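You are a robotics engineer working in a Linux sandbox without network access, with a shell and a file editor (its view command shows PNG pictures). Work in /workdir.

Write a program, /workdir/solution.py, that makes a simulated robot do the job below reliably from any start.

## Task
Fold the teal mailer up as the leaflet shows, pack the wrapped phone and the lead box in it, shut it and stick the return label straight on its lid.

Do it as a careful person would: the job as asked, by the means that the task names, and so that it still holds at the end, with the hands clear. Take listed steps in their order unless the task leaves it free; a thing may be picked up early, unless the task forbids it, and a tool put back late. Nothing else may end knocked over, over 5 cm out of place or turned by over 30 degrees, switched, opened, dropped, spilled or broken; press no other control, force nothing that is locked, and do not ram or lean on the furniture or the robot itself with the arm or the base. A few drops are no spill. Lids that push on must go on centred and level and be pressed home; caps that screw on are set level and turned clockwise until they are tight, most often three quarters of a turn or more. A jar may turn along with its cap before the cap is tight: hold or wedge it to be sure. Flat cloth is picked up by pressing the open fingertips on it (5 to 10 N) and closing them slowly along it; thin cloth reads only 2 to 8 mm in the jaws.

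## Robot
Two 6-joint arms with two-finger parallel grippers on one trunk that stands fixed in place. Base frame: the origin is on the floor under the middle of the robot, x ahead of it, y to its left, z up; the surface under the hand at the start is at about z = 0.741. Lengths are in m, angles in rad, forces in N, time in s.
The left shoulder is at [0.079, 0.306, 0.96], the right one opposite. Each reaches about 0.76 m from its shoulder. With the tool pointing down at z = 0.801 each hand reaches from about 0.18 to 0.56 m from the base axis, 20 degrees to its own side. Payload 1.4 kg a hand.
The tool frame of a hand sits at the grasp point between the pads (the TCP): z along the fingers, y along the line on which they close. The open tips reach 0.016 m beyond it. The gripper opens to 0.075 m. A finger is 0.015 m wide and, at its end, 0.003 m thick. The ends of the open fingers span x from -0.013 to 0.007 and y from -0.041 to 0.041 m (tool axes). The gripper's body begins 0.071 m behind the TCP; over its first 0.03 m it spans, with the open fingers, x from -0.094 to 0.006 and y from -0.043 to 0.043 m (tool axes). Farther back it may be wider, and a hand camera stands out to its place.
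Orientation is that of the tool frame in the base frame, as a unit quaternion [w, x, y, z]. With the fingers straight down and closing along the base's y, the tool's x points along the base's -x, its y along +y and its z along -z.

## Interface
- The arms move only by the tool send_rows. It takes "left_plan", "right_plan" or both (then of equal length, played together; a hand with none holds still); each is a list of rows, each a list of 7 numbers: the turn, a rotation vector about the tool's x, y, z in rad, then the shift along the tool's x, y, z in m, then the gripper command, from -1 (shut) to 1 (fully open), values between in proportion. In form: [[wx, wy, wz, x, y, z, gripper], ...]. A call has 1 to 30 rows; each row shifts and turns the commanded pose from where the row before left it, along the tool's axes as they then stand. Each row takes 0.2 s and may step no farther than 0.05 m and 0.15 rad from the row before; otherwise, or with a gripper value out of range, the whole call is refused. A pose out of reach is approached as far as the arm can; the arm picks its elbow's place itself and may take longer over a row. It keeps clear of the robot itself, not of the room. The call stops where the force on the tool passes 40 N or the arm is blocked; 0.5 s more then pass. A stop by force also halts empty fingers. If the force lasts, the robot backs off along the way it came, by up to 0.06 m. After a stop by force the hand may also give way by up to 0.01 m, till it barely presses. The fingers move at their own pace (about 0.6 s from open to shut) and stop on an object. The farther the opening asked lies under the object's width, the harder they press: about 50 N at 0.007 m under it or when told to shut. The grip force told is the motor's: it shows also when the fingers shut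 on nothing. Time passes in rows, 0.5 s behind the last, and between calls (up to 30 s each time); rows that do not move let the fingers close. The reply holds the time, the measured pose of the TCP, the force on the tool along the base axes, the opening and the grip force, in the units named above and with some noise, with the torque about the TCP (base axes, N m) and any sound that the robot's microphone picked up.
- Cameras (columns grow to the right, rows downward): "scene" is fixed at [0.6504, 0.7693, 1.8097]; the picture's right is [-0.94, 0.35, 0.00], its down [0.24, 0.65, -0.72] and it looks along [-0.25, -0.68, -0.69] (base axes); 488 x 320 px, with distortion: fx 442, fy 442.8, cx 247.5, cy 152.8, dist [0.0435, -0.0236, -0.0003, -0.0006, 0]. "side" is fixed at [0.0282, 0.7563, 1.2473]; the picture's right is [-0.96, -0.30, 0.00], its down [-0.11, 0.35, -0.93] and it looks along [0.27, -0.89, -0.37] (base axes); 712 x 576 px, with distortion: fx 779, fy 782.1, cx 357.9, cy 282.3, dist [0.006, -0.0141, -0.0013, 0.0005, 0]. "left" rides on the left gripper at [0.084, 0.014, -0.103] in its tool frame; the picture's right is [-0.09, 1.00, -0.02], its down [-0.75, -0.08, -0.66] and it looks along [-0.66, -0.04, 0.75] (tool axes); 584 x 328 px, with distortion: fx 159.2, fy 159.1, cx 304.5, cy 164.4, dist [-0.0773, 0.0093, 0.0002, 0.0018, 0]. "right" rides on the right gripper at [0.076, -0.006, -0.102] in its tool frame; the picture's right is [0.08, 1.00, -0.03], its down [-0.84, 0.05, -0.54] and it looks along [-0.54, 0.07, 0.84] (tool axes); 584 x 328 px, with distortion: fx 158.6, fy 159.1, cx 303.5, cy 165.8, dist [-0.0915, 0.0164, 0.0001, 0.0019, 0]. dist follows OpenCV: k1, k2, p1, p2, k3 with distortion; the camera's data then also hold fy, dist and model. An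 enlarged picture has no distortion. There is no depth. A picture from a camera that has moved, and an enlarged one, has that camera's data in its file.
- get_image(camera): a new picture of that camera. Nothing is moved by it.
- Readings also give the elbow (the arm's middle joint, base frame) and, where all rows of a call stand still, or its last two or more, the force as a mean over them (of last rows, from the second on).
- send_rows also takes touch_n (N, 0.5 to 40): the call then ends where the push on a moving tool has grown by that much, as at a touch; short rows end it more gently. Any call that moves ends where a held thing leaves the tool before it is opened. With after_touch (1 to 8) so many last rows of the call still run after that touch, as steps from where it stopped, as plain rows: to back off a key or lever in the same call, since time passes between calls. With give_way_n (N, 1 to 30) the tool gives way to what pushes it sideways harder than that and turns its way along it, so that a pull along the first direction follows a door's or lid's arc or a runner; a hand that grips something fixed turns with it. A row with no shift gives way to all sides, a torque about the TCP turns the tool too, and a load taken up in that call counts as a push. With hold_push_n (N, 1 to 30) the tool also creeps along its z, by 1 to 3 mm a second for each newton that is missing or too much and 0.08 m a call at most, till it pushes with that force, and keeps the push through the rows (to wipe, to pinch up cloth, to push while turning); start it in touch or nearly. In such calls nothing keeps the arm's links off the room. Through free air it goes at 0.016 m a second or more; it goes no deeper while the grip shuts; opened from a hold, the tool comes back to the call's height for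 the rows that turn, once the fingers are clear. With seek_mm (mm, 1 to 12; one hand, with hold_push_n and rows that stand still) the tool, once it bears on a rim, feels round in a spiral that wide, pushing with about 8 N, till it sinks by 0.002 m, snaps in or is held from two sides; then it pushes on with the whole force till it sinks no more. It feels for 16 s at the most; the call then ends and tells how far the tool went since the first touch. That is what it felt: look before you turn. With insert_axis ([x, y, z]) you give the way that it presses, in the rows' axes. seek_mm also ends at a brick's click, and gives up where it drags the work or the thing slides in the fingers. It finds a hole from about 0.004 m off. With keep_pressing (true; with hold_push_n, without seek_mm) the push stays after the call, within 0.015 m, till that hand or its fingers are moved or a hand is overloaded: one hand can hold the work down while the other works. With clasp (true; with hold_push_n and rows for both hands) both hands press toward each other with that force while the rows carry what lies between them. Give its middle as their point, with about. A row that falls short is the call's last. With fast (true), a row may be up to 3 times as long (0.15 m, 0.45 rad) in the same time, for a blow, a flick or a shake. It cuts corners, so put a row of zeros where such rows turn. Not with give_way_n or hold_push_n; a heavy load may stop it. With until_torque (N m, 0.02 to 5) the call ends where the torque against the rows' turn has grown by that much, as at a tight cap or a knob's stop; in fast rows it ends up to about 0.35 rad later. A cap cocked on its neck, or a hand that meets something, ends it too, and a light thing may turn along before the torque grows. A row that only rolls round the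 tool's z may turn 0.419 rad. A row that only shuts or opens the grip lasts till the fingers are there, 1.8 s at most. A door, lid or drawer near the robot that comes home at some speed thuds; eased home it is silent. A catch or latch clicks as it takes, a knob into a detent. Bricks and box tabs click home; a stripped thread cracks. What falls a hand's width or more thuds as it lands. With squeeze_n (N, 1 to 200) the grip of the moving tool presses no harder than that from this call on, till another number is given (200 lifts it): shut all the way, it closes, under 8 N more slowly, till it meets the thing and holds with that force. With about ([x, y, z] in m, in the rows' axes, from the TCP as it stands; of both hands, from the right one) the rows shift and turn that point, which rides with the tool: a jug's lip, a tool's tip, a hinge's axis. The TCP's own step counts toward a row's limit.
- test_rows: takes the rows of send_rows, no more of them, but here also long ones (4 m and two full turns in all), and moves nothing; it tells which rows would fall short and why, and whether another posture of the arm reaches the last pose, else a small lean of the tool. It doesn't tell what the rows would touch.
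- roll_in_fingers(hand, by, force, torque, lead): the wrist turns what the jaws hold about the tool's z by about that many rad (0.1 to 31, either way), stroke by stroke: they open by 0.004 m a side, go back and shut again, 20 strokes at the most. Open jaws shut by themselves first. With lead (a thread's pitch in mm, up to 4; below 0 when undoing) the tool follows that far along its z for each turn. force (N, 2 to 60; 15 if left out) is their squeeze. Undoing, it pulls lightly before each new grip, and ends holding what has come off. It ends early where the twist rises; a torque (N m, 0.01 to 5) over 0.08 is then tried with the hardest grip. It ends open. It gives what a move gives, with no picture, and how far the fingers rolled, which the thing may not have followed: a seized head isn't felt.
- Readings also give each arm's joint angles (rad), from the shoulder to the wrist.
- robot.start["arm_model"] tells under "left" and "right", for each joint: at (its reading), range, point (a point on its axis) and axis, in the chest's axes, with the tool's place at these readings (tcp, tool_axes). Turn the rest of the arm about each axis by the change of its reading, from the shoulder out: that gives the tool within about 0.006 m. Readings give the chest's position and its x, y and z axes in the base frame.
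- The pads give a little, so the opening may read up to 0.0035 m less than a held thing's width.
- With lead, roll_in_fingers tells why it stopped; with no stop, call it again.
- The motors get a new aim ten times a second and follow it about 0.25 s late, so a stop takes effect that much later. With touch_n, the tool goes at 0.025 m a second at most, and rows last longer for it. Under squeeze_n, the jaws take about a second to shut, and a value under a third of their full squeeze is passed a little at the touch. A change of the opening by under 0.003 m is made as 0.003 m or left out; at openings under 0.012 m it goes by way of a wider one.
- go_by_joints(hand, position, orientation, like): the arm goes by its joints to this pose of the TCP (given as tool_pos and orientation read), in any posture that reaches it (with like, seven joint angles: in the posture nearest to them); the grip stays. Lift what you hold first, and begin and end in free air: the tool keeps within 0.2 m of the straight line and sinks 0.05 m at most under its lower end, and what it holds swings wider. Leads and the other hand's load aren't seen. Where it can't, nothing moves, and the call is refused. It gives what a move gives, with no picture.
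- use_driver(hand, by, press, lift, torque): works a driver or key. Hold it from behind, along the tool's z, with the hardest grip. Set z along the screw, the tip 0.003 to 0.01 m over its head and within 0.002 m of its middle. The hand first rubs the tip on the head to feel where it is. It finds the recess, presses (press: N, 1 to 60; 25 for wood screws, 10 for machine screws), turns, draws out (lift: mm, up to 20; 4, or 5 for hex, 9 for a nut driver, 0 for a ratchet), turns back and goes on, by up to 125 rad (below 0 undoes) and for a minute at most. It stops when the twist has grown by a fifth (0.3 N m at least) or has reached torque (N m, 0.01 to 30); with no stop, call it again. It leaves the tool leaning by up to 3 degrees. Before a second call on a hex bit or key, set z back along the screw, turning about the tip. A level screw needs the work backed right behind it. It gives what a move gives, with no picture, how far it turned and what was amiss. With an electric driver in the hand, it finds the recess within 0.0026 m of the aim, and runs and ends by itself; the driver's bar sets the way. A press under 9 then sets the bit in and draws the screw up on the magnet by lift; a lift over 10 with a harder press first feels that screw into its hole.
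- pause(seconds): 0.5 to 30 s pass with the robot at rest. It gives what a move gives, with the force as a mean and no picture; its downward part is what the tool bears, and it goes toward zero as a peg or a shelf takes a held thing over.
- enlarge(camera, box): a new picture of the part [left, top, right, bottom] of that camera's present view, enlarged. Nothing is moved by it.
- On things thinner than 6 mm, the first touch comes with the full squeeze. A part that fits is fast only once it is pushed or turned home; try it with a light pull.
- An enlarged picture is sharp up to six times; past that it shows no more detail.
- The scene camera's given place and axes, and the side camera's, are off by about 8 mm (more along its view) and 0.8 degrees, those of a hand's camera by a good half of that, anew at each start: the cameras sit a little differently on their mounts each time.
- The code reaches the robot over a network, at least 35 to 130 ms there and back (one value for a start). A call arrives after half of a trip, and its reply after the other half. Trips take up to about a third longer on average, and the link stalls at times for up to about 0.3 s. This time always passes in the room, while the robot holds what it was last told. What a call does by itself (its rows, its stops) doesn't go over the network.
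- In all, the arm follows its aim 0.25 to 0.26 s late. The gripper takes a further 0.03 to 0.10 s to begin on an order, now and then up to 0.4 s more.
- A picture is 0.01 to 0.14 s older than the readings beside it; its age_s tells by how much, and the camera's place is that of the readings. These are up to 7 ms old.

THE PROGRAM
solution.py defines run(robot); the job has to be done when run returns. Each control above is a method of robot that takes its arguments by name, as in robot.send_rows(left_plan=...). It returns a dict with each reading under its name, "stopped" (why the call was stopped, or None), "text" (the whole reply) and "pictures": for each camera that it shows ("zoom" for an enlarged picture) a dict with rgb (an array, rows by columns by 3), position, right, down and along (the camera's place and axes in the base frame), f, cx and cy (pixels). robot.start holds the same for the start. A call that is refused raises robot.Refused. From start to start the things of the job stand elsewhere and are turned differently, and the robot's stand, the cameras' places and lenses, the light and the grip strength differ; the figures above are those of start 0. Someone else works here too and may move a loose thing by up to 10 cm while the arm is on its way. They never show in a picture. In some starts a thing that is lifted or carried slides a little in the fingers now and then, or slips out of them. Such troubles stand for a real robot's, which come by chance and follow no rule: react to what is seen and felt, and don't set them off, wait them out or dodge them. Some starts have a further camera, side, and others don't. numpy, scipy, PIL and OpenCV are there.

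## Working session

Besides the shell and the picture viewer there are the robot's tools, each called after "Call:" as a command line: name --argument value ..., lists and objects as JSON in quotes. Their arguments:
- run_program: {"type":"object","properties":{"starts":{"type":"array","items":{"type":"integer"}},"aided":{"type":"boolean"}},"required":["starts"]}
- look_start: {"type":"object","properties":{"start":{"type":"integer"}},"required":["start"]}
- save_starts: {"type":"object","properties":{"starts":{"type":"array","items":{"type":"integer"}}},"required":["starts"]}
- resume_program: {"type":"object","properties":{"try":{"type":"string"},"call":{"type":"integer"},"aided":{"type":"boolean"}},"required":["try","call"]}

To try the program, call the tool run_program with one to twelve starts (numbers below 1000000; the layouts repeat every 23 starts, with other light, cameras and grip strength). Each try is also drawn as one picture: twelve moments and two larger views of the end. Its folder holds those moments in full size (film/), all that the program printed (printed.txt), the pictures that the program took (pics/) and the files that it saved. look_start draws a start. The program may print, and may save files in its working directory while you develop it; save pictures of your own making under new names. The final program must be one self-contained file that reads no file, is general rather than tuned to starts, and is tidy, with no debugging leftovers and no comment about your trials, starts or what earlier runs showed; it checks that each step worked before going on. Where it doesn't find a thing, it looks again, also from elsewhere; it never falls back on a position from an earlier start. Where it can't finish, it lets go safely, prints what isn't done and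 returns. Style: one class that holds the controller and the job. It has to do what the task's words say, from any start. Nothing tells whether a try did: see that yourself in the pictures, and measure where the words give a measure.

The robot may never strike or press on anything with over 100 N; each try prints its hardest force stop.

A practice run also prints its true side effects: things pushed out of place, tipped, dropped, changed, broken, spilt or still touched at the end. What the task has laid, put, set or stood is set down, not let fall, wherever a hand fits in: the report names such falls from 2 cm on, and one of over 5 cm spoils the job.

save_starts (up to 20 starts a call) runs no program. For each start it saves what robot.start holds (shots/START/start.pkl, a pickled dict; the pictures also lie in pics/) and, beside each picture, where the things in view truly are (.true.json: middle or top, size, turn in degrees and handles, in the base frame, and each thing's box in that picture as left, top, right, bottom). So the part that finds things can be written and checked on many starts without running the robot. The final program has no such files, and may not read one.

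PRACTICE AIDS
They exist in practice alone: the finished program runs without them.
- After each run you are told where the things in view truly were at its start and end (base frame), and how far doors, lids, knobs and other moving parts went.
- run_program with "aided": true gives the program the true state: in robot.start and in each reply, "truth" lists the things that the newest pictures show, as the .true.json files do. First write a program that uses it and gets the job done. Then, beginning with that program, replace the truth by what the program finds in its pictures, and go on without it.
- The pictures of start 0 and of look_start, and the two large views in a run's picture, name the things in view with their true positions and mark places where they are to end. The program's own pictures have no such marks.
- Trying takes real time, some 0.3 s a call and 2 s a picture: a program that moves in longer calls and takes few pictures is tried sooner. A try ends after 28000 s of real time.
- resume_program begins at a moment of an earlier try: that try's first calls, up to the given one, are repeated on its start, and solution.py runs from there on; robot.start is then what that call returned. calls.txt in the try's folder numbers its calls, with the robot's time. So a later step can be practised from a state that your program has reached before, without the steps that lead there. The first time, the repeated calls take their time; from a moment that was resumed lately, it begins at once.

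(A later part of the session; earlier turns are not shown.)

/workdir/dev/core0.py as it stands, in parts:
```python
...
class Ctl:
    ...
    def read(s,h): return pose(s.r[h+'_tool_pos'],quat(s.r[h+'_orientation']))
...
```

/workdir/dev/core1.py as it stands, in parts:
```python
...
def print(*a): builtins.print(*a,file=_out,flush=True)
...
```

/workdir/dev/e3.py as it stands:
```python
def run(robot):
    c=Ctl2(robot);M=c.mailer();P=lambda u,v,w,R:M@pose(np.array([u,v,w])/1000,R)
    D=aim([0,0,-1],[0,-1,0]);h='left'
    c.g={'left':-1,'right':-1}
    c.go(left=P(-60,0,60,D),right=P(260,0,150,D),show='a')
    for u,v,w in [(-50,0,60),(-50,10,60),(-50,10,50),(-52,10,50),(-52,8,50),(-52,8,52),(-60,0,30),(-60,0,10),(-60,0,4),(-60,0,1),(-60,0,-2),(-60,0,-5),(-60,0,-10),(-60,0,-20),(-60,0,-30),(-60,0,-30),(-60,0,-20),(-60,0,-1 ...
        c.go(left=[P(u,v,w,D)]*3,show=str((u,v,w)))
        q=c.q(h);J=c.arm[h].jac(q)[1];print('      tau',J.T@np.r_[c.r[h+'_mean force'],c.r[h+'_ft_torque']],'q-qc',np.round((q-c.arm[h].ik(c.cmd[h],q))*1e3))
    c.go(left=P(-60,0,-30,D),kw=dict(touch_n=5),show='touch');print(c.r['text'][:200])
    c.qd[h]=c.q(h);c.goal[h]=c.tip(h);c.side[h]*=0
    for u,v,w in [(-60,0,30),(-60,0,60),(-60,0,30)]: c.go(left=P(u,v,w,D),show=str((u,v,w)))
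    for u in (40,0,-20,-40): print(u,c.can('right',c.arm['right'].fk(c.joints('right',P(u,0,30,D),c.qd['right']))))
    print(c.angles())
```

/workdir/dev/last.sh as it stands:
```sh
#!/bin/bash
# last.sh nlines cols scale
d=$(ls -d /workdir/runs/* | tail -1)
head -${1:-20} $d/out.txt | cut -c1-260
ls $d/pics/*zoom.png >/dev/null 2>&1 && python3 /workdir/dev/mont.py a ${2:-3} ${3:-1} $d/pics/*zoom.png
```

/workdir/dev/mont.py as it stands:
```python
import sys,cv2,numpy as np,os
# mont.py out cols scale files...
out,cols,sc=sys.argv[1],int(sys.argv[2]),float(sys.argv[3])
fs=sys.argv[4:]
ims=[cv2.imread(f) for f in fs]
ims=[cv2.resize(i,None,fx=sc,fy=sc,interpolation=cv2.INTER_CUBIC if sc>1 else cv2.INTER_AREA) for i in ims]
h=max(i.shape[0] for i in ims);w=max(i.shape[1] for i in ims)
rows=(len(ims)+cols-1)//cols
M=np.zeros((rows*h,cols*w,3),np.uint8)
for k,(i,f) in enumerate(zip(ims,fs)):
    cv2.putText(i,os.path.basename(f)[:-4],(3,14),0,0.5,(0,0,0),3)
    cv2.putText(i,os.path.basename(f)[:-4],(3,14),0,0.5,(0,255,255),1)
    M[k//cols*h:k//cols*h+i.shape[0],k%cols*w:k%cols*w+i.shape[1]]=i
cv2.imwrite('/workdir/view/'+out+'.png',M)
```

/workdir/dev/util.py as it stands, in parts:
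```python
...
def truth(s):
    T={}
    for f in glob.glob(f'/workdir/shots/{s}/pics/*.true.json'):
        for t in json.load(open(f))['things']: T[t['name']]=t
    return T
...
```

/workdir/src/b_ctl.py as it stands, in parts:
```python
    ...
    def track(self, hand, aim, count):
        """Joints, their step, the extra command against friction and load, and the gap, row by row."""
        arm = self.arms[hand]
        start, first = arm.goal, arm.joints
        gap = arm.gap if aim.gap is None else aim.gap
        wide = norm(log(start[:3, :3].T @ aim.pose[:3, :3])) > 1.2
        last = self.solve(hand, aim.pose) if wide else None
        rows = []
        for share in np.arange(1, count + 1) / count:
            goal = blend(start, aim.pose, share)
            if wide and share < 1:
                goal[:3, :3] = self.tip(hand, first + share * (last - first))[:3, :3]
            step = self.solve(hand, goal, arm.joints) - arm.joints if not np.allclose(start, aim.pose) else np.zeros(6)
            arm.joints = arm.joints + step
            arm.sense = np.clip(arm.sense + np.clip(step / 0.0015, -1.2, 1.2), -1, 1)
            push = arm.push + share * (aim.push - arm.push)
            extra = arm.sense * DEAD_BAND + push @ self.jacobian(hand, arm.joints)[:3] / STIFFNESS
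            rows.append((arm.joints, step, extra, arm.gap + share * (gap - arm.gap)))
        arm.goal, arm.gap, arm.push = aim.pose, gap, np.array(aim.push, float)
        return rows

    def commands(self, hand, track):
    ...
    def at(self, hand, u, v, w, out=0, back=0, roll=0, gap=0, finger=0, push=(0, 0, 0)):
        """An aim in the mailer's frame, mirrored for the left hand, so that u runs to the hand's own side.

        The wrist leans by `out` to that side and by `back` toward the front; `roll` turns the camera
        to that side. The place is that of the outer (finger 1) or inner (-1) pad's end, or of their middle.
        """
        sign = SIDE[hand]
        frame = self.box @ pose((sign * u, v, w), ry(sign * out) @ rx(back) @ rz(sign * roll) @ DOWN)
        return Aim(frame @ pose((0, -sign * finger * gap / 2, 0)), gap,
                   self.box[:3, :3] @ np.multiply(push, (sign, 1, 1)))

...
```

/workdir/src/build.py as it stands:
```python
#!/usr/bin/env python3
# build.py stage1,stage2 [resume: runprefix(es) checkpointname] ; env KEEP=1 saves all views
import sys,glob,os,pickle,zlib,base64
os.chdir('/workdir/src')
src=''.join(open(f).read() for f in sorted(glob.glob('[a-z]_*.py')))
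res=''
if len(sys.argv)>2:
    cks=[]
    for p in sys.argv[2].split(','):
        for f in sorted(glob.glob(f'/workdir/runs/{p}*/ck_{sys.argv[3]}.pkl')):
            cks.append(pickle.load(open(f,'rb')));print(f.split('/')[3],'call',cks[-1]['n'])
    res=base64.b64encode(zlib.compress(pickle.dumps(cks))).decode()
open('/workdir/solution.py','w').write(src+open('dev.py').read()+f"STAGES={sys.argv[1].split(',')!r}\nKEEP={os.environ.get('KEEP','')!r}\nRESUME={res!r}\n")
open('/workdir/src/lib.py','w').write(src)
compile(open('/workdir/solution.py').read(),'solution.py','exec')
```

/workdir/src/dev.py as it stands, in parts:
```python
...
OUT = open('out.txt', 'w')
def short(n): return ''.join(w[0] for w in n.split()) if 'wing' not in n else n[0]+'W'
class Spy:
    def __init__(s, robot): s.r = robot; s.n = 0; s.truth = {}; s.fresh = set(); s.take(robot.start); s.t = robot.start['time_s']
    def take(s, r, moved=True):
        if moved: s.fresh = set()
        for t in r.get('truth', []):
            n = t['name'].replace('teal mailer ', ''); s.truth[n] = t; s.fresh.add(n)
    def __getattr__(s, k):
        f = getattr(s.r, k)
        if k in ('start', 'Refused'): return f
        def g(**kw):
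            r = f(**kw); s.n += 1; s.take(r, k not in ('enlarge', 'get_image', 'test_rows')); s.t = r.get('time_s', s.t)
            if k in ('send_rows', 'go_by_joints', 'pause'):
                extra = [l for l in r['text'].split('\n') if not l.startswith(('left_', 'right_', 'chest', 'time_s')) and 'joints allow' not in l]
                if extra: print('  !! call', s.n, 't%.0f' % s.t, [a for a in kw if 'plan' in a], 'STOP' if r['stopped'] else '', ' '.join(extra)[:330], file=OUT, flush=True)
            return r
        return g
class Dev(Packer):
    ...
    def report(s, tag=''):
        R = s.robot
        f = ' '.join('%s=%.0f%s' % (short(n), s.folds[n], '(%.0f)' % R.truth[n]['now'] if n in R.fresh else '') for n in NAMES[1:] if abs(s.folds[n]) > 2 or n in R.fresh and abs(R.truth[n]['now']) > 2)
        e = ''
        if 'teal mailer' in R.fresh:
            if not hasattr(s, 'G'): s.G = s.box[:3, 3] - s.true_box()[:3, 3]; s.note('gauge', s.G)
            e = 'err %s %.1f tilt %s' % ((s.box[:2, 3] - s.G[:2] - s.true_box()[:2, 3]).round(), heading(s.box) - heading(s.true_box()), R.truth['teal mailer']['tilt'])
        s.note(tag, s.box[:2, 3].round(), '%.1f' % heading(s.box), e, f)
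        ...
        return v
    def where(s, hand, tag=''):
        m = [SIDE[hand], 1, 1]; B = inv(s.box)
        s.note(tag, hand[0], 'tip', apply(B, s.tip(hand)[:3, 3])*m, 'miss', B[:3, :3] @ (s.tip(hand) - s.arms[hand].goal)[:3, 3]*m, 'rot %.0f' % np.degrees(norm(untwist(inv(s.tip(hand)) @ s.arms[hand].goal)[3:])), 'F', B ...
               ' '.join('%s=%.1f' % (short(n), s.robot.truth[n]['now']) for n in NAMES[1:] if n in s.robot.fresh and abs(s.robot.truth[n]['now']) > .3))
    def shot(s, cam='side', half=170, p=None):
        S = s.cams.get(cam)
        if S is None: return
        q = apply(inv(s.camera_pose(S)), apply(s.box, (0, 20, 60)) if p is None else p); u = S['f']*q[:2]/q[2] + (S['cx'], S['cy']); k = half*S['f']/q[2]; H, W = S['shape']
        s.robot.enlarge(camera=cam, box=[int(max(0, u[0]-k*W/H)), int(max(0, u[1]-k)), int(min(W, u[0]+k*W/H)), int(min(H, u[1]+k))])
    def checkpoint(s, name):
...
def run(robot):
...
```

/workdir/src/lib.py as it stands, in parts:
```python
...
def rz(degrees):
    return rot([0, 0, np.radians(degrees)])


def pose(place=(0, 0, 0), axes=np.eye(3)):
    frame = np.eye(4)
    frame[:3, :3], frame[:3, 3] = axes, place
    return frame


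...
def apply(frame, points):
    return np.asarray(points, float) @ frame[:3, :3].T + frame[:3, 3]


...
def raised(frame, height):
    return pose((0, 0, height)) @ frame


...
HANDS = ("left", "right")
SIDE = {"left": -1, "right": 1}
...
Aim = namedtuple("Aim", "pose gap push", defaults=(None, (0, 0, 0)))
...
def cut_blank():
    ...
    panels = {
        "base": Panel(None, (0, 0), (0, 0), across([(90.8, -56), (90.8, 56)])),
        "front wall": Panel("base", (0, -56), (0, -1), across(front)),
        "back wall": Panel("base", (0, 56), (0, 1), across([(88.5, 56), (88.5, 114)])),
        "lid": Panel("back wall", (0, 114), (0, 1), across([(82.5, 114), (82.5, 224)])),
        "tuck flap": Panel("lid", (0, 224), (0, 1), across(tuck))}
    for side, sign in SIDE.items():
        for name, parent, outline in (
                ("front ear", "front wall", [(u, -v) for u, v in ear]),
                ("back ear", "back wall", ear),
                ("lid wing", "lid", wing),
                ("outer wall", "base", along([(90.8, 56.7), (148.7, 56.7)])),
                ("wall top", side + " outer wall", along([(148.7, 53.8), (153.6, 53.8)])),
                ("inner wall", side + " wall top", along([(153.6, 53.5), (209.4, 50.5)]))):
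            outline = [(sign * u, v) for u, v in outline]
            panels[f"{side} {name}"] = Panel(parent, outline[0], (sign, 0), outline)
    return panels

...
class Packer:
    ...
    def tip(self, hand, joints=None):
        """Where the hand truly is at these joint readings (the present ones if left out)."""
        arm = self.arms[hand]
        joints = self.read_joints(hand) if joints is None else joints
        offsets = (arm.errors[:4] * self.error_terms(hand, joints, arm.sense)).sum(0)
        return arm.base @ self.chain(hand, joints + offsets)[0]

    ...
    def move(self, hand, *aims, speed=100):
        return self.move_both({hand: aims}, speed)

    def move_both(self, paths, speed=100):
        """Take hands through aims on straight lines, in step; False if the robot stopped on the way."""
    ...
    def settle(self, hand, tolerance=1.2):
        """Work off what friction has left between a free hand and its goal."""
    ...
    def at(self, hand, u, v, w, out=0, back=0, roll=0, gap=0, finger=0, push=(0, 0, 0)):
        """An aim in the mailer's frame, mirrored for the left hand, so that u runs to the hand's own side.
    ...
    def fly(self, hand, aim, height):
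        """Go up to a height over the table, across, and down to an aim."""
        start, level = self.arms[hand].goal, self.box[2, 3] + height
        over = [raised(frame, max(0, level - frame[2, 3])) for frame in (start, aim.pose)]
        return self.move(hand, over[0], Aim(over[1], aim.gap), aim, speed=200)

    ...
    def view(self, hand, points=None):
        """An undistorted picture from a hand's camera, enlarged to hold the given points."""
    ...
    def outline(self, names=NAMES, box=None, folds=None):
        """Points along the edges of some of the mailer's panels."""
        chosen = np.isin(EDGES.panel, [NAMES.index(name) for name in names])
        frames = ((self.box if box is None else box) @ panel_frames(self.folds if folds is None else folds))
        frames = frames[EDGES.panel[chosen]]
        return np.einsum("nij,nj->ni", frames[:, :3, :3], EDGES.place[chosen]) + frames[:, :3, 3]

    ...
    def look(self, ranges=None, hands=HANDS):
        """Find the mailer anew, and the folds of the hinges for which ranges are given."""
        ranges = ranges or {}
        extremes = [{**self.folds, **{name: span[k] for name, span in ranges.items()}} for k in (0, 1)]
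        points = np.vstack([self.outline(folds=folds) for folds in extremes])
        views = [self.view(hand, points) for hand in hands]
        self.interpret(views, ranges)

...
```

```bash
cd /workdir/dev; ls -lt | head -5; cat f1.py | cut -c1-300; head -40 ../runs/021_start14/out.txt | cut -c1-220
```

```text
total 248
-rw-r--r-- 1 agent agent  1166 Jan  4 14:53 lay.py
-rw-r--r-- 1 agent agent  1041 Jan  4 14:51 e8.py
-rw-r--r-- 1 agent agent  1431 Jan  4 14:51 f1.py
-rw-r--r-- 1 agent agent  1664 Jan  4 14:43 e7.py
exec(open('core0.py').read());exec(open('core1.py').read().split('CAL14')[0])
from scipy.optimize import least_squares
for run in ('006_start13','006_start14'):
    d=pickle.load(open(f'../runs/{run}/log.pkl','rb'));st=d['start']
    for h in HANDS:
        a=Arm(st['arm_model'][h],np.array(st['chest position']))
        prev=pose(st[h+'_tool_pos'],quat(st[h+'_orientation']));rows=[]
        for l in d['log']:
            T=l['cmd'][h]
            if np.abs(T-prev).max()<1e-6: continue
            r=l['r'];q=a.ik(pose(r[h+'_tool_pos'],quat(r[h+'_orientation'])),np.array(r[h+'_joint angles'])[J6])
            path=[prev]+between(prev,T);qs=[q]
            for P in path[::-1]: qs.append(a.ik(P,qs[-1]))
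            rows.append((T,q,np.array(qs[:0:-1])));prev=T
        def res(p):
            E=pose(p[:3],rot(p[3:6]));out=[];e=np.zeros(6)
            for T,q,qs in rows:
                b=p[6:12]+p[12:18]*np.abs(grav(a,q))
                for dq in np.diff(qs,axis=0): e=np.clip(e-dq,-b,b)
                m=q-a.ik(pose([.3,0,.95])@E@pose([-.3,0,-.95])@T,q)-p[18:24]*grav(a,q)
                out.append(m-e);e=m
            return np.r_[np.ravel(out),p[12:]*0.05]
        f=least_squares(res,np.r_[np.zeros(6),np.ones(6)*.01,np.zeros(12)],loss='soft_l1',f_scale=.002,max_nfev=8)
        print(run,h,len(rows));print(f.x.reshape(4,6)*1e3);r=f.fun[:-12].reshape(-1,6)*1e3;print('rms',r.std(0),'med',np.median(np.abs(r),0))
n3      100  -5 -20 -22 -14 -16 -14 |  -7 -16 -17 -10 -26 -24
wait    100  -4 -21 -23  -8  -6  -5 |  -6 -15 -14  -9 -17 -13
n3        0  13  20  12  18  23  22 |   3  18   9  12  19  20
wait      0  12  20   8  16  14  12 |   4  18   5  11  13  16
n6      100  -5 -13 -14 -16 -13 -15 |  -6 -13 -14 -14 -20 -10
wait    100  -6 -12 -11 -14 -11 -13 |  -6 -13 -11 -13 -16  -9
n6        0  11  24  19  10  18  19 |   6  24  12   9  16  19
wait      0  10  26  19   6  14  14 |   7  25  12   6  14  16
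n20     100  -5 -14 -13 -12  -8 -14 | -10 -14 -14 -11 -21 -10
wait    100  -5 -13 -12  -4  -6  -9 | -10 -13 -11 -12 -21 -11
n20       0   7  22  10  10  13   7 |   6  20   7  13  15  10
wait      0   6  21   8  10  11   4 |   6  20   6  13  15   8
step      6   1  15   3   4   5  -2 |   1  14   0   3  10   1
step     12  -2  10  -3  -1  -1  -7 |  -2  11  -3  -4   4  -3
step     18  -6   3  -9  -6  -6 -12 |  -7   4 -10  -7  -2 -10
step     24  -8  -2 -12 -15  -9 -10 |  -7  -1 -17  -5  -7 -14
step     30  -6  -7 -17 -13  -9 -10 |  -8  -6  -8 -13 -12 -11
step     36 -10  -9 -10 -16 -14 -14 | -10 -12 -14 -11 -17 -16
step     41 -11 -14 -17 -11 -16 -15 |  -8 -18 -16  -7 -18 -14
step     47  -7 -10 -10 -16 -11 -11 |  -9 -19 -21  -7 -20 -13
step     53  -9 -13 -14 -14 -13 -16 | -10 -15 -15 -11 -20 -13
step     59 -10 -15 -16 -13 -14 -12 |  -4 -11  -9 -15 -15  -7
step     65  -6 -12  -9 -13 -12 -11 |  -6 -12 -13 -14 -17 -12
step     72  -6 -17 -15 -13 -10  -9 |  -6 -14 -12 -16 -17  -9
step     65  -1 -11  -9  -7  -4  -1 |  -2  -9  -6  -1 -11  -2
step     59   2  -5  -3  -1   2   4 |   1  -2   1   3  -5   3
step     53   7   1   4   4   8  10 |   4   3   3  12   0   9
step     47   7   5   7  13   9   7 |   7   9  11   7   7  15
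step     41   8  11  12  14  12   9 |   7  13   3  14  11  11
step     36   6  16  12   8  13  11 |   5  21  12   9  13  11
step     30   7  21   8  13  11   7 |   6  25  14   6  16  14
step     24   8  20   8   9  11  10 |   7  20   5  10  14  10
step     18  11  19   9  15  16  16 |   6  19   3  15  14   8
step     12   7  21   9  15  14   7 |   4  16   4  17  11  10
step      6  12  23  11  11  17  12 |   4  19   6  15  14   8
step      0   8  29  18   8  13  11 |   6  20   7  11  15  14
n6      100  -7 -14 -19  -8 -13 -14 |  -7 -19 -20 -10 -19 -12
dith1   100   2   8   2   5   1   6 |  -1   5  -4   4  -1   0
n6        0   9  21  14  11  16  15 |   7  25   6  15  18  14
n6      100 -11 -17 -18 -13 -15 -13 |  -6 -15 -16 -11 -21 -12
```

```bash
cd /workdir/dev; cat e7.py | cut -c1-300; grep -v '!!' ../runs/020_start14/out.txt | head -14 | cut -c1-200
```

```text
def run(robot):
    c=Ctl2(robot);M=c.mailer();P=lambda u,v,w,R:M@pose(np.array([u,v,w])/1000,R)
    D=aim([0,0,-1],[0,-1,0])
    c.g={'left':-1,'right':1}
    L=ry(-35)@D;R=D
    c.go(left=P(-80,0,60,L),right=P(180,0,100,R))
    c.go(left=[P(-80,0,15,L),P(-80,0,1,L)],right=P(180,0,30,R),step=.01,show='down');c.force['left']=np.array([0,0,-14.]);c.go(left=[c.goal['left']]*4,show='press');M=c.mailer()
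    def r(*W,step=.005):
        c.go(right=[P(u,0,w,ry(lean)@D)@pose([0,0.0375*(c.g['right']+1)/2,0]) for u,w,lean in W],step=step);a=[c.tr[k]['now'] for k in ('right outer wall','right wall top','right inner wall')];print(np.round(W[-1]),c.r['time_s'],c.r['right_ft_force'],a,c.tr['teal mailer']['centre'],c.tr['teal mailer
    for lean in (10,20,20,20):
        r((215,15,lean),(215,-2,lean))
        if r((194,-1,lean),(194,4,lean+12),(190,15,40),(180,20,50),(160,20,60),step=.003)>8: break
    else: return
    arc=lambda A,rad=72:(90.8+rad*C(A),rad*S(A),max(-25,min(60,80-A)))
    r(*[arc(a) for a in np.linspace(20,70,6)],*[arc(a) for a in np.linspace(70,12,6)],(250,20,50),step=.01)
    c.g['right']=-1;r((230,30,50));r((215,15,60),(150,12,62))
    arc=lambda A,rad=45:(90.8+rad*C(A)+3*S(A),rad*S(A)-3*C(A),max(15,min(62,120-A)))
    for A,wait in ((90,0),(90,0),(90,10),(90,30),(110,0),(130,0),(130,10),(150,0),(175,0),(175,10)):
        r(*[arc(a) for a in np.linspace(30,A,7)],step=.01)
        if wait: robot.pause(seconds=wait)
        elif A>120: c.near('right',90)
        r(*[arc(a) for a in np.linspace(A,25,7)],step=.01)
    c.near('right',90)
    for i in range(3): c.note(robot.pause(seconds=10));print(c.angles())
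down l t4 err [-3.7  1.7 -0.4] dq [ 1 -6 13  1  3  0] F [-0.5, 1.1, 2.6] gap 0.0
down r t4 err [-5.6 -0.8 -3.8] dq [ 1  8 12 -3 -1 -1] F [0.4, 1.1, 1.6] gap 0.0749
press l t6 err [-3.6  3.2 -3.3] dq [-1 -2 17 -7  7 -2] F [-1.6, 0.5, 16.7] gap 0.0
[215  -2  10] 7.6 [0.0, 0.2, 6.0] [-0.0, -0.0, -0.0] [0.36, -0.041, 0.737] 0
[160  20  60] 15.0 [0.8, -0.2, 1.7] [0.4, 0.8, 0.7] [0.36, -0.041, 0.737] 0
[215  -2  20] 18.4 [-0.5, -0.9, 6.3] [0.4, 0.8, 0.7] [0.36, -0.041, 0.737] 0
[160  20  60] 24.9 [-0.1, -0.2, 1.2] [12.2, 6.8, 6.2] [0.36, -0.041, 0.737] 0
[250  20  50] 34.1 [0.2, 0.2, -2.3] [29.4, 1.3, 1.3] [0.36, -0.041, 0.737] 0
[230  30  50] 35.5 [-1.7, 1.4, 1.4] [29.4, 1.3, 1.3] [0.36, -0.041, 0.737] 0
[150  12  62] 39.9 [0.4, -1.8, -1.8] [29.4, 1.3, 1.3] [0.36, -0.041, 0.737] 0
[94. 45. 30.] 43.5 [0.1, -0.9, -1.8] [86.6, 1.3, 1.3] [0.36, -0.041, 0.737] 0
[133.  16.  62.] 46.8 [-1.2, 2.0, 2.1] [40.3, 1.3, 1.3] [0.36, -0.041, 0.737] 0
[94. 45. 30.] 50.0 [-0.2, -1.5, -1.4] [88.4, 1.2, 1.2] [0.36, -0.041, 0.737] 0
[133.  16.  62.] 53.3 [-1.4, 1.9, 1.3] [42.9, 1.2, 1.2] [0.36, -0.041, 0.737] 0
```

```bash
cd /workdir/src; cat > x_exp.py <<'E'

    def drag(self, goal):
        spots={h:self.at(h,110,0,1,15,0) for h in HANDS}
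        for h in HANDS: self.fly(h,spots[h]._replace(pose=raised(spots[h].pose,20)),80)
        self.move_both({h:[spots[h],spots[h]._replace(push=(0,0,-3))] for h in HANDS},40)
        for h in HANDS:self.where(h,'down')
        shift=goal@inv(self.box)
        self.move_both({h:[Aim(shift@spots[h].pose,0,(0,0,-3))] for h in HANDS},40)
        for h in HANDS:self.where(h,'dragged')
        self.move_both({h:[self.arms[h].goal,raised(self.arms[h].goal,100)] for h in HANDS},100)
        self.box=goal
        self.look()

    def d1(self):
        self.report()
        self.drag(pose((400,-35,self.box[2,3]),rz(-90)))

    def hold(self, hand, u=192, v=0, force=14):
        self.fly(hand,self.at(hand,u,v,20,10),90)
        self.move(hand,self.at(hand,u,v,1,10),self.at(hand,u,v,1,10,push=(0,0,-force)),speed=40)

    def w1(self):
        self.hold('left');self.where('left','hold')
        h='right'
        for s in (-1,1):
            A=lambda u,w,out,v=80,**k:self.at(h,u,s*v,w,out,gap=50,finger=1,**k)
            for lean in (10,20,20):
                self.fly(h,A(146,15,lean),40);self.settle(h)
                self.move(h,A(146,-2,lean),speed=25);self.where(h,'land')
                self.move(h,A(125,-1,lean),speed=15);self.where(h,'push')
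                self.move(h,A(125,4,lean+12),speed=15);self.where(h,'4')
                self.move(h,A(121,15,40),speed=15);self.where(h,'15')
                self.move(h,A(112,15,50),speed=15);self.where(h,'50')
                self.move(h,A(97,12,60),speed=15);self.where(h,'60')
                self.shot(half=110,p=self.tip(h)[:3,3])
                ear=h+(' front ear' if s<0 else ' back ear')
                self.view(h,self.outline([ear]))
                if self.robot.truth[ear]['now']>8: break
            self.move(h,A(70,14,60,95),speed=25);self.where(h,'under')
            self.move(h,A(70,30,60,90),speed=25);self.where(h,'up')
            self.shot(half=110,p=self.tip(h)[:3,3]);self.view(h,self.outline([ear]))
            self.move(h,A(70,14,60,100),A(160,10,60,100),A(170,60,40,100),speed=50);self.where(h,'out')
            self.report()

E
./build.py d1,w1 023_start14 calibrate
```

```text
023_start14 call 56
```

Call:
resume_program --try "023_start14" --call 56 --aided true

```text
start 14: the program ran to its end; ended at 216 s after 99 calls; force stops 20, the hardest at 55 N; side effects: return label feed is still touched; picture: runs/025_start14/film.png
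truly, at the start (base frame, m): teal mailer middle [0.36, -0.04, 0.737], turned -100.0 degrees; wrapped phone middle [0.601, 0.161, 0.744], turned -140.0 degrees; teal mailer inside top [0.364, -0.041, 0.738], turned -100.0 degrees; lead box middle [0.392, 0.243, 0.745], turned -154.0 degrees; return label middle [0.521, -0.296, 0.811], turned -110.0 degrees; teal mailer left front ear middle [0.297, 0.085, 0.737], turned to -0.0 degrees (shut 90.0, open 0.0); teal mailer right outer wall middle [0.339, -0.159, 0.737], turned to -0.0 degrees (shut 90.0, open 0.0); teal mailer right front ear middle [0.258, -0.137, 0.737], turned to -0.0 degrees (shut 90.0, open 0.0); teal mailer left wall top middle [0.386, 0.109, 0.737], turned to 0.0 degrees (shut 90.0, open 0.0); teal mailer right wall top middle [0.334, -0.189, 0.737], turned to 0.0 degrees (shut 90.0, open 0.0); teal mailer left outer wall middle [0.381, 0.078, 0.737], turned to -0.0 degrees (shut 90.0, open 0.0); teal mailer left inner wall middle [0.391, 0.139, 0.737], turned to 0.0 degrees (shut 90.0, open 0.0); teal mailer front wall middle [0.277, -0.026, 0.737], turned to 0.0 degrees (shut 90.0, open 0.0); teal mailer right inner wall middle [0.329, -0.22, 0.737], turned to 0.0 degrees (shut 90.0, open 0.0); teal mailer right back ear middle [0.423, -0.166, 0.737], turned to 0.0 degrees (shut 90.0, open 0.0); teal mailer back wall middle [0.444, -0.055, 0.737], turned to -0.0 degrees (shut 90.0, open 0.0)
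truly, at the end (base frame, m): teal mailer middle [0.388, -0.035, 0.737], turned -93.0 degrees; wrapped phone middle [0.601, 0.161, 0.744], turned -140.0 degrees; teal mailer inside top [0.392, -0.035, 0.738], turned -93.0 degrees; lead box middle [0.392, 0.243, 0.745], turned -154.0 degrees; return label middle [0.522, -0.295, 0.811], turned -111.0 degrees; teal mailer left inner wall middle [0.397, 0.147, 0.737], turned to 0.0 degrees (shut 90.0, open 0.0); teal mailer left wall top middle [0.396, 0.116, 0.737], turned to 0.0 degrees (shut 90.0, open 0.0); teal mailer left outer wall middle [0.394, 0.085, 0.737], turned to -0.0 degrees (shut 90.0, open 0.0); teal mailer right back ear middle [0.465, -0.152, 0.737], turned to 0.0 degrees (shut 90.0, open 0.0); teal mailer right lid wing middle [0.552, -0.148, 0.737], turned to 0.0 degrees (shut 90.0, open 0.0); teal mailer left front ear middle [0.31, 0.082, 0.737], turned to 0.0 degrees (shut 90.0, open 0.0); teal mailer left back ear middle [0.477, 0.073, 0.737], turned to 0.0 degrees (shut 90.0, open 0.0); label feeder middle [0.557, -0.309, 0.773], turned -111.0 degrees; teal mailer right wall top middle [0.38, -0.186, 0.737], turned to 0.0 degrees (shut 90.0, open 0.0); teal mailer right outer wall middle [0.381, -0.155, 0.737], turned to -0.0 degrees (shut 90.0, open 0.0); teal mailer right inner wall middle [0.378, -0.217, 0.737], turned to -0.0 degrees (shut 90.0, open 0.0)
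truly, parts that move: teal mailer left front ear turns from 90 (shut) to 0 (open) degrees: -0 at the start, -0 to -0 on the way, 0 at the end; teal mailer right outer wall turns from 90 (shut) to 0 (open) degrees: -0 at the start, -0 to -0 on the way, -0 at the end; teal mailer right front ear turns from 90 (shut) to 0 (open) degrees: -0 at the start, -0 to -0 on the way, 0 at the end; teal mailer left wall top turns from 90 (shut) to 0 (open) degrees: 0 at the start, 0 to 0 on the way, 0 at the end; teal mailer right wall top turns from 90 (shut) to 0 (open) degrees: 0 at the start, 0 to 0 on the way, 0 at the end; teal mailer left outer wall turns from 90 (shut) to 0 (open) degrees: -0 at the start, -0 to -0 on the way, -0 at the end; teal mailer left inner wall turns from 90 (shut) to 0 (open) degrees: 0 at the start, 0 to 0 on the way, 0 at the end; teal mailer front wall turns from 90 (shut) to 0 (open) degrees: 0 at the start, 0 to 0 on the way, 0 at the end
```

```bash
cd /workdir; dev/last.sh 70 3 0.7
```

```text
[56 t66 c1] gauge [ 5.  -2.6 -2.4]
[56 t66 c1]  [365. -43.] -100.0 err [0. 0.] 0.0 tilt 0 
[59 t73 c1] down l tip [109.7  -3.    1.8] miss [-0.3 -3.   0.8] rot 1 F [ 0.8 -1.7  5.4] gap 0.0 
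[59 t73 c1] down r tip [109.9  -1.7   0.9] miss [-0.1 -1.7 -0.1] rot 0 F [0.2 0.  6.9] gap 0.0 
[60 t75 c1] dragged l tip [120.4   9.8   0.7] miss [-1.5 -4.3 -0.3] rot 1 F [-1.6  2.4  1.9] gap 0.0 
[60 t75 c1] dragged r tip [98.1 40.5  1.3] miss [  3.4 -11.7   0.3] rot 3 F [ 1.1 -4.1  4.3] gap 0.0 
[63 t77 c1] look 560 0.81 [393. -36.] -93.2 err [1. 1.] -0.2 tilt 0 
[64 t79 c1] == checkpoint d1 call 64
[66 t83 c1] hold l tip [195.4  -0.9   0.3] miss [ 3.4 -0.9 -0.7] rot 1 F [ 1.4  3.  19.3] gap 0.0 
[72 t91 c1] land r tip [170.6 -79.7   3. ] miss [-0.   0.3  9.4] rot 0 F [ 1.6 -1.1 14.7] gap 49.9 
[73 t93 c1] push r tip [168.2 -80.    0.5] miss [18.6 -0.   5.9] rot 5 F [ 6.2 -0.4 11.1] gap 50.4 
[74 t95 c1] 4 r tip [169.3 -80.3   6.3] miss [21.2 -0.3 11.7] rot 5 F [ 7.6 -0.2 24.5] gap 50.2 
  !! call 75 t97 ['right_plan'] STOP stops so far: 1, the hardest at 41 N stopped in row 7 (right hand): the force on the tool passed its limit at 41 N (the readings are from after the stop); the commanded pose is now the measured one
[75 t97 c1] 15 r tip [174.1 -76.9  14. ] miss [0. 0. 0.] rot 0 F [ 0.7 -0.3  2.1] gap 49.9 
  !! call 76 t100 ['right_plan'] STOP stops so far: 2, the hardest at 45 N stopped in row 12 (right hand): the force on the tool passed its limit at 45 N (the readings are from after the stop); the commanded pose is now the measured one
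[76 t100 c1] 50 r tip [175.1 -76.9  15.7] miss [0. 0. 0.] rot 0 F [0.5 0.5 3.3] gap 49.9 
  !! call 77 t103 ['right_plan'] STOP stops so far: 3, the hardest at 45 N stopped in row 11 (right hand): the force on the tool passed its limit at 44 N (the readings are from after the stop); the commanded pose is now the measured one
[77 t103 c1] 60 r tip [176.  -75.6  17.3] miss [0. 0. 0.] rot 0 F [1.  0.5 1.3] gap 49.9 
  !! call 80 t105 ['right_plan']  stops so far: 3, the hardest at 45 N
  !! call 81 t106 ['right_plan']  stops so far: 3, the hardest at 45 N
  !! call 82 t107 ['right_plan']  stops so far: 3, the hardest at 45 N
  !! call 83 t108 ['right_plan']  stops so far: 3, the hardest at 45 N
  !! call 84 t109 ['right_plan']  stops so far: 3, the hardest at 45 N
  !! call 85 t110 ['right_plan']  stops so far: 3, the hardest at 45 N
[85 t110 c1] land r tip [167.7 -80.1   7.8] miss [-1.8 -0.1 18.4] rot 1 F [ 4.1 -0.3 24.3] gap 49.7 
  !! call 86 t113 ['right_plan']  stops so far: 3, the hardest at 45 N
[86 t113 c1] push r tip [164.9 -80.4   5.7] miss [16.4 -0.4 15.2] rot 4 F [10.  -1.7 26.1] gap 50.2 
  !! call 87 t114 ['right_plan']  stops so far: 3, the hardest at 45 N
[87 t114 c1] 4 r tip [166.7 -82.1   9. ] miss [20.5 -2.1 18.2] rot 6 F [15.7  0.2 34.4] gap 49.9 
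  !! call 88 t116 ['right_plan'] STOP stops so far: 4, the hardest at 45 N stopped in row 5 (right hand): the force on the tool passed its limit at 42 N (the readings are from after the stop); the commanded pose is now the measured one
[88 t116 c1] 15 r tip [169.9 -78.3  14.3] miss [0. 0. 0.] rot 0 F [ 0.1 -0.9  3.7] gap 49.9 
  !! call 89 t119 ['right_plan'] STOP stops so far: 5, the hardest at 45 N stopped in row 11 (right hand): the force on the tool passed its limit at 44 N (the readings are from after the stop); the commanded pose is now the measured one
[89 t119 c1] 50 r tip [170.8 -77.9  16.1] miss [0. 0. 0.] rot 0 F [ 1.3 -0.5  2.2] gap 49.9 
  !! call 90 t122 ['right_plan'] STOP stops so far: 6, the hardest at 45 N stopped in row 11 (right hand): the force on the tool passed its limit at 44 N (the readings are from after the stop); the commanded pose is now the measured one
[90 t122 c1] 60 r tip [172.2 -76.7  17.5] miss [0. 0. 0.] rot 0 F [-0.1  0.5  1.6] gap 49.9 
  !! call 93 t124 ['right_plan']  stops so far: 6, the hardest at 45 N
  !! call 94 t125 ['right_plan']  stops so far: 6, the hardest at 45 N
  !! call 95 t126 ['right_plan']  stops so far: 6, the hardest at 45 N
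  !! call 96 t127 ['right_plan']  stops so far: 6, the hardest at 45 N
  !! call 97 t128 ['right_plan']  stops so far: 6, the hardest at 45 N
  !! call 98 t130 ['right_plan']  stops so far: 6, the hardest at 45 N
[98 t130 c1] land r tip [167.3 -78.9   7.9] miss [-2.2  1.1 18.5] rot 1 F [ 3.5 -0.8 25.3] gap 49.7 
  !! call 99 t132 ['right_plan']  stops so far: 6, the hardest at 45 N
[99 t132 c1] push r tip [164.7 -80.1   5.5] miss [16.2 -0.1 15.1] rot 5 F [ 9.9 -2.4 25.1] gap 50.2 
  !! call 100 t134 ['right_plan']  stops so far: 6, the hardest at 45 N
[100 t134 c1] 4 r tip [166.3 -81.5   9.1] miss [20.1 -1.5 18.3] rot 5 F [15.5 -0.3 34.6] gap 49.9 
  !! call 101 t136 ['right_plan'] STOP stops so far: 7, the hardest at 45 N stopped in row 5 (right hand): the force on the tool passed its limit at 42 N (the readings are from after the stop); the commanded pose is now the measured one
[101 t136 c1] 15 r tip [169.6 -77.6  14.6] miss [0. 0. 0.] rot 0 F [ 0.7 -0.3  3. ] gap 49.9 
  !! call 102 t138 ['right_plan'] STOP stops so far: 8, the hardest at 45 N stopped in row 11 (right hand): the force on the tool passed its limit at 44 N (the readings are from after the stop); the commanded pose is now the measured one
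[102 t138 c1] 50 r tip [170.8 -77.   16.2] miss [0. 0. 0.] rot 0 F [0.6 0.2 1.7] gap 49.9 
  !! call 103 t141 ['right_plan'] STOP stops so far: 9, the hardest at 45 N stopped in row 11 (right hand): the force on the tool passed its limit at 45 N (the readings are from after the stop); the commanded pose is now the measured one
[103 t141 c1] 60 r tip [171.7 -76.4  17.5] miss [0. 0. 0.] rot 0 F [0.6 0.5 0.4] gap 49.9 
  !! call 106 t143 ['right_plan'] STOP stops so far: 10, the hardest at 49 N stopped in row 8 (right hand): the force on the tool passed its limit at 49 N (the readings are from after the stop); the commanded pose is now the measured one
[106 t143 c2] under r tip [171.5 -74.8  17.8] miss [0. 0. 0.] rot 0 F [-0.8  0.3  0.4] gap 49.9 
  !! call 107 t146 ['right_plan'] STOP stops so far: 11, the hardest at 49 N stopped in row 9 (right hand): the force on the tool passed its limit at 48 N (the readings are from after the stop); the commanded pose is now the measured one
[107 t146 c2] up r tip [170.7 -74.7  18. ] miss [0. 0. 0.] rot 0 F [-0.1  0.8  0.5] gap 49.9 
  !! call 110 t148 ['right_plan'] STOP stops so far: 12, the hardest at 55 N stopped in row 5 (right hand): the force on the tool passed its limit at 55 N (the readings are from after the stop); the commanded pose is now the measured one
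[110 t148 c2] out r tip [170.4 -74.1  18.2] miss [0. 0. 0.] rot 0 F [-0.   0.2 -0.1] gap 50.2 
[110 t148 c2]  [393. -36.] -93.2 err [-0.  2.] -0.2 tilt 0 
  !! call 111 t150 ['right_plan']  stops so far: 12, the hardest at 55 N
  !! call 112 t151 ['right_plan']  stops so far: 12, the hardest at 55 N
  !! call 113 t152 ['right_plan']  stops so far: 12, the hardest at 55 N
  !! call 114 t153 ['right_plan']  stops so far: 12, the hardest at 55 N
  !! call 115 t154 ['right_plan']  stops so far: 12, the hardest at 55 N
  !! call 116 t156 ['right_plan']  stops so far: 12, the hardest at 55 N
[116 t156 c2] land r tip [163.3  84.5  28.6] miss [-7.3  4.5 34.9] rot 2 F [-0.4 -2.5 19.1] gap 49.7 
  !! call 117 t158 ['right_plan']  stops so far: 12, the hardest at 55 N
[117 t158 c2] push r tip [159.   85.9  25.4] miss [ 9.4  5.9 30.7] rot 3 F [ 4.8 -6.2 12.8] gap 50.2 
  !! call 118 t160 ['right_plan']  stops so far: 12, the hardest at 55 N
[118 t160 c2] 4 r tip [149.2  84.3  37.6] miss [ 1.1  4.3 43. ] rot 1 F [ 3.  -5.5 20.9] gap 49.7 
```

View /workdir/view/a.png

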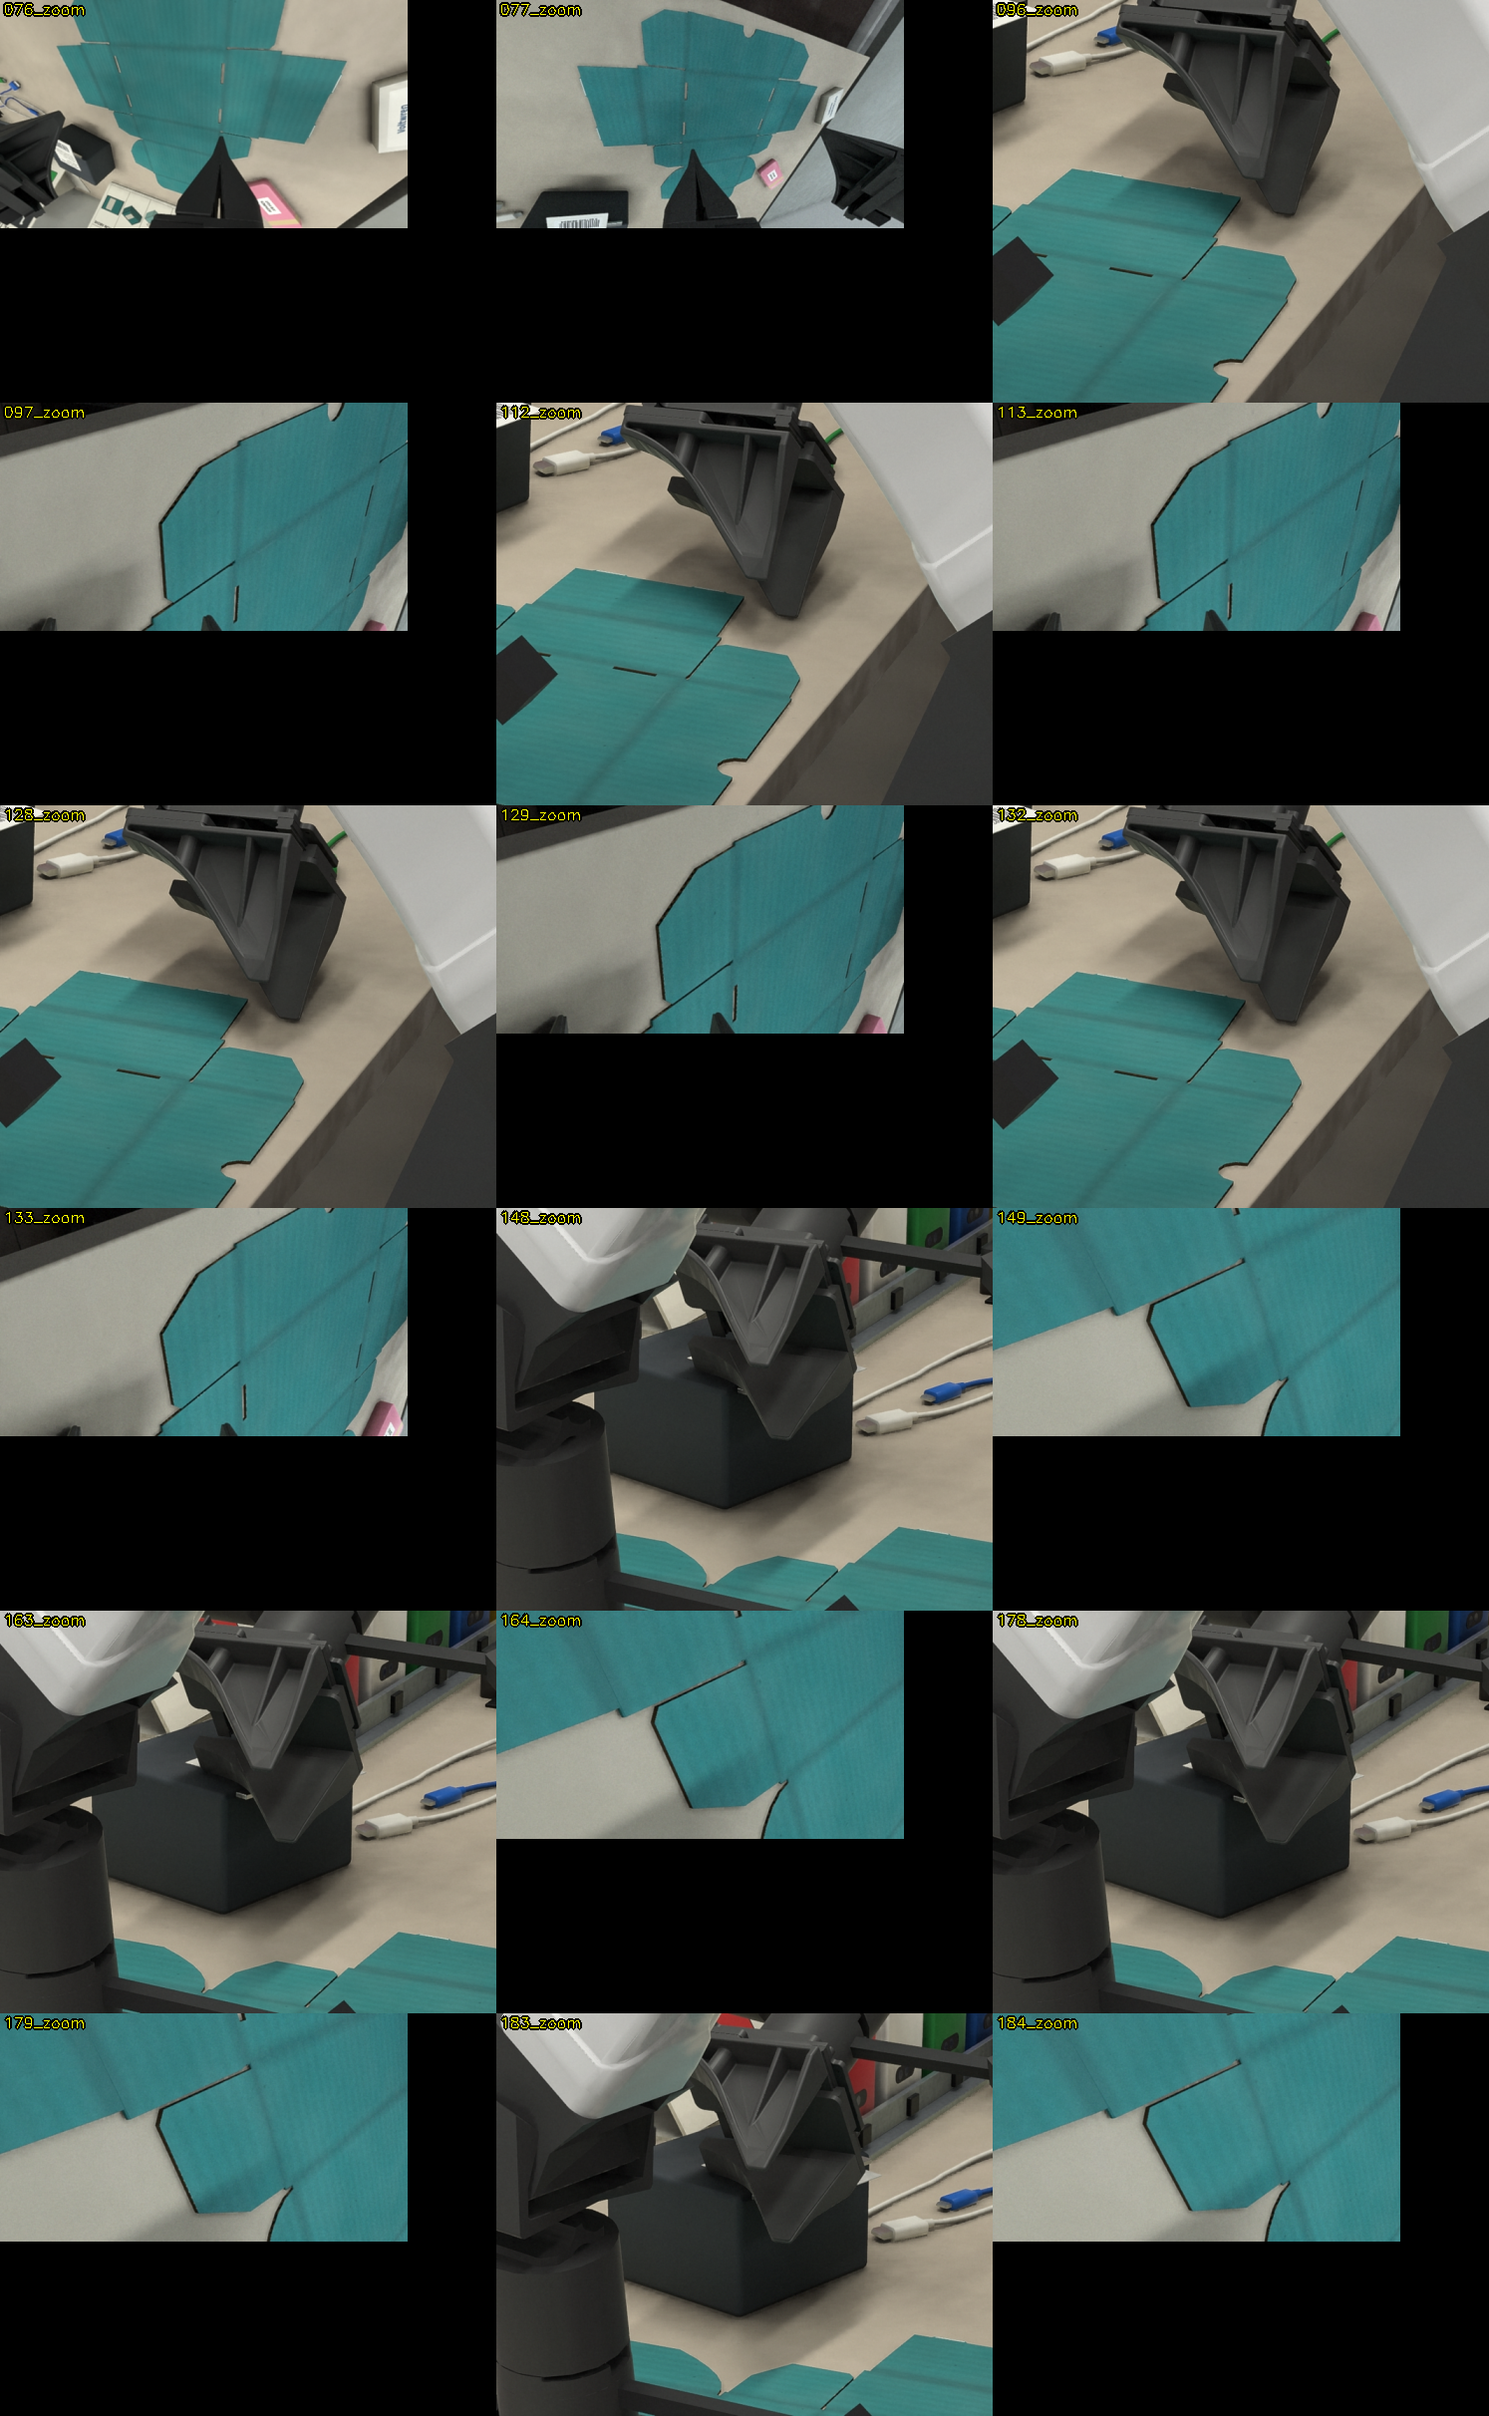

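```bash
cd /workdir/src; sed -i 's/pose((0, -sign \* finger \* gap \/ 2, 0))/pose((0, sign * finger * gap \/ 2, 0))/' b_ctl.py
python3 - <<'E'
s=open('dev.py').read()
s=s.replace("and 'joints allow' not in l]","and 'joints allow' not in l and not l.startswith('stops so far')]")
s=s.replace("            return r\n        return g","                if r['stopped'] and 'force on the tool' in r['text'] and STRICT: raise RuntimeError('force stop')\n            return r\n        return g")
s=s.replace("class Spy:","STRICT = True\nclass Spy:")
s=s.replace("""'tip', apply(B, s.tip(hand)[:3, 3])*m, 'miss', B[:3, :3] @ (s.tip(hand) - s.arms[hand].goal)[:3, 3]*m,""","""vec(apply(B @ s.tip(hand), (0, -SIDE[hand]*finger*500*s.reply[hand+'_finger_gap'], 0))*m, 1), 'miss', vec(B[:3, :3] @ (s.tip(hand) - s.arms[hand].goal)[:3, 3]*m),""").replace("'F', B[:3, :3] @ s.reply[hand+'_ft_force']*m,","'F', vec(B[:3, :3] @ s.reply[hand+'_ft_force']*m),").replace("def where(s, hand, tag=''):","def where(s, hand, tag='', finger=0):")
s=s.replace("def short(n)","def vec(a, d=0): return '(' + ','.join('%.*f' % (d, x) for x in a) + ')'\ndef short(n)")
s=s.replace("""        s.robot.enlarge(camera=cam, box=[int(max(0, u[0]-k*W/H)), int(max(0, u[1]-k)), int(min(W, u[0]+k*W/H)), int(min(H, u[1]+k))])""","""        r = s.robot.enlarge(camera=cam, box=[int(max(0, u[0]-k*W/H)), int(max(0, u[1]-k)), int(min(W, u[0]+k*W/H)), int(min(H, u[1]+k))])
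        cv2.imwrite('s%04d.png' % s.robot.n, r['pictures']['zoom']['rgb'][..., ::-1])
    def snap(s, hand, points=None):
        v = s.view(hand, points); cv2.imwrite('s%04d.png' % s.robot.n, v.rgb[::-1, ::-1, ::-1])""")
open('dev.py','w').write(s)
s=open('x_exp.py').read()
s=s.replace("self.hold('left');self.where('left','hold')","self.hold('right',v=-20)").replace("h='right'","h='left'").replace("self.view(h,","self.snap(h,")
import re
s=re.sub(r"self.where\(h,'(land|push|4|15|50|60|under|up|out)'\)",r"self.where(h,'\1',1)",s)
open('x_exp.py','w').write(s)
E
cat > ../dev/L <<'E'
#!/usr/bin/env python3
# L [nlines] [cols] [width] [run prefix]: out.txt of the last run(s) and a montage of its s*.png
import sys,glob,os,cv2,numpy as np
a=sys.argv[1:]+[None]*4;n=int(a[0] or 60);cols=int(a[1] or 4);w=int(a[2] or 330)
pre=a[3] or os.path.basename(sorted(glob.glob('/workdir/runs/*'))[-1]).split('_')[0]+'_'
fs=[]
for d in sorted(glob.glob(f'/workdir/runs/{pre}*')):
    print('#',os.path.basename(d))
    if os.path.exists(d+'/out.txt') and n: print(''.join(l[:250].rstrip()+'\n' for l in open(d+'/out.txt').readlines()[-n:]),end='')
    fs+=sorted(glob.glob(d+'/s[0-9]*.png'))
if fs:
    h=int(w*.72);M=np.zeros(((len(fs)+cols-1)//cols*h,min(cols,len(fs))*w,3),np.uint8)
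    for k,f in enumerate(fs):
        i=cv2.imread(f);s=min(w/i.shape[1],h/i.shape[0]);i=cv2.resize(i,(int(i.shape[1]*s),int(i.shape[0]*s)),interpolation=cv2.INTER_AREA)
        for c,t in (((0,0,0),3),((0,255,255),1)): cv2.putText(i,f.split('start')[1].split('/')[0]+':'+f[-8:-4].lstrip('0'),(3,14),0,.45,c,t)
        M[k//cols*h:k//cols*h+i.shape[0],k%cols*w:k%cols*w+i.shape[1]]=i
    cv2.imwrite('/workdir/view/a.png',M[:1500])
E
chmod +x ../dev/L; ./build.py w1 025 d1
```

```text
025_start14 call 64
```

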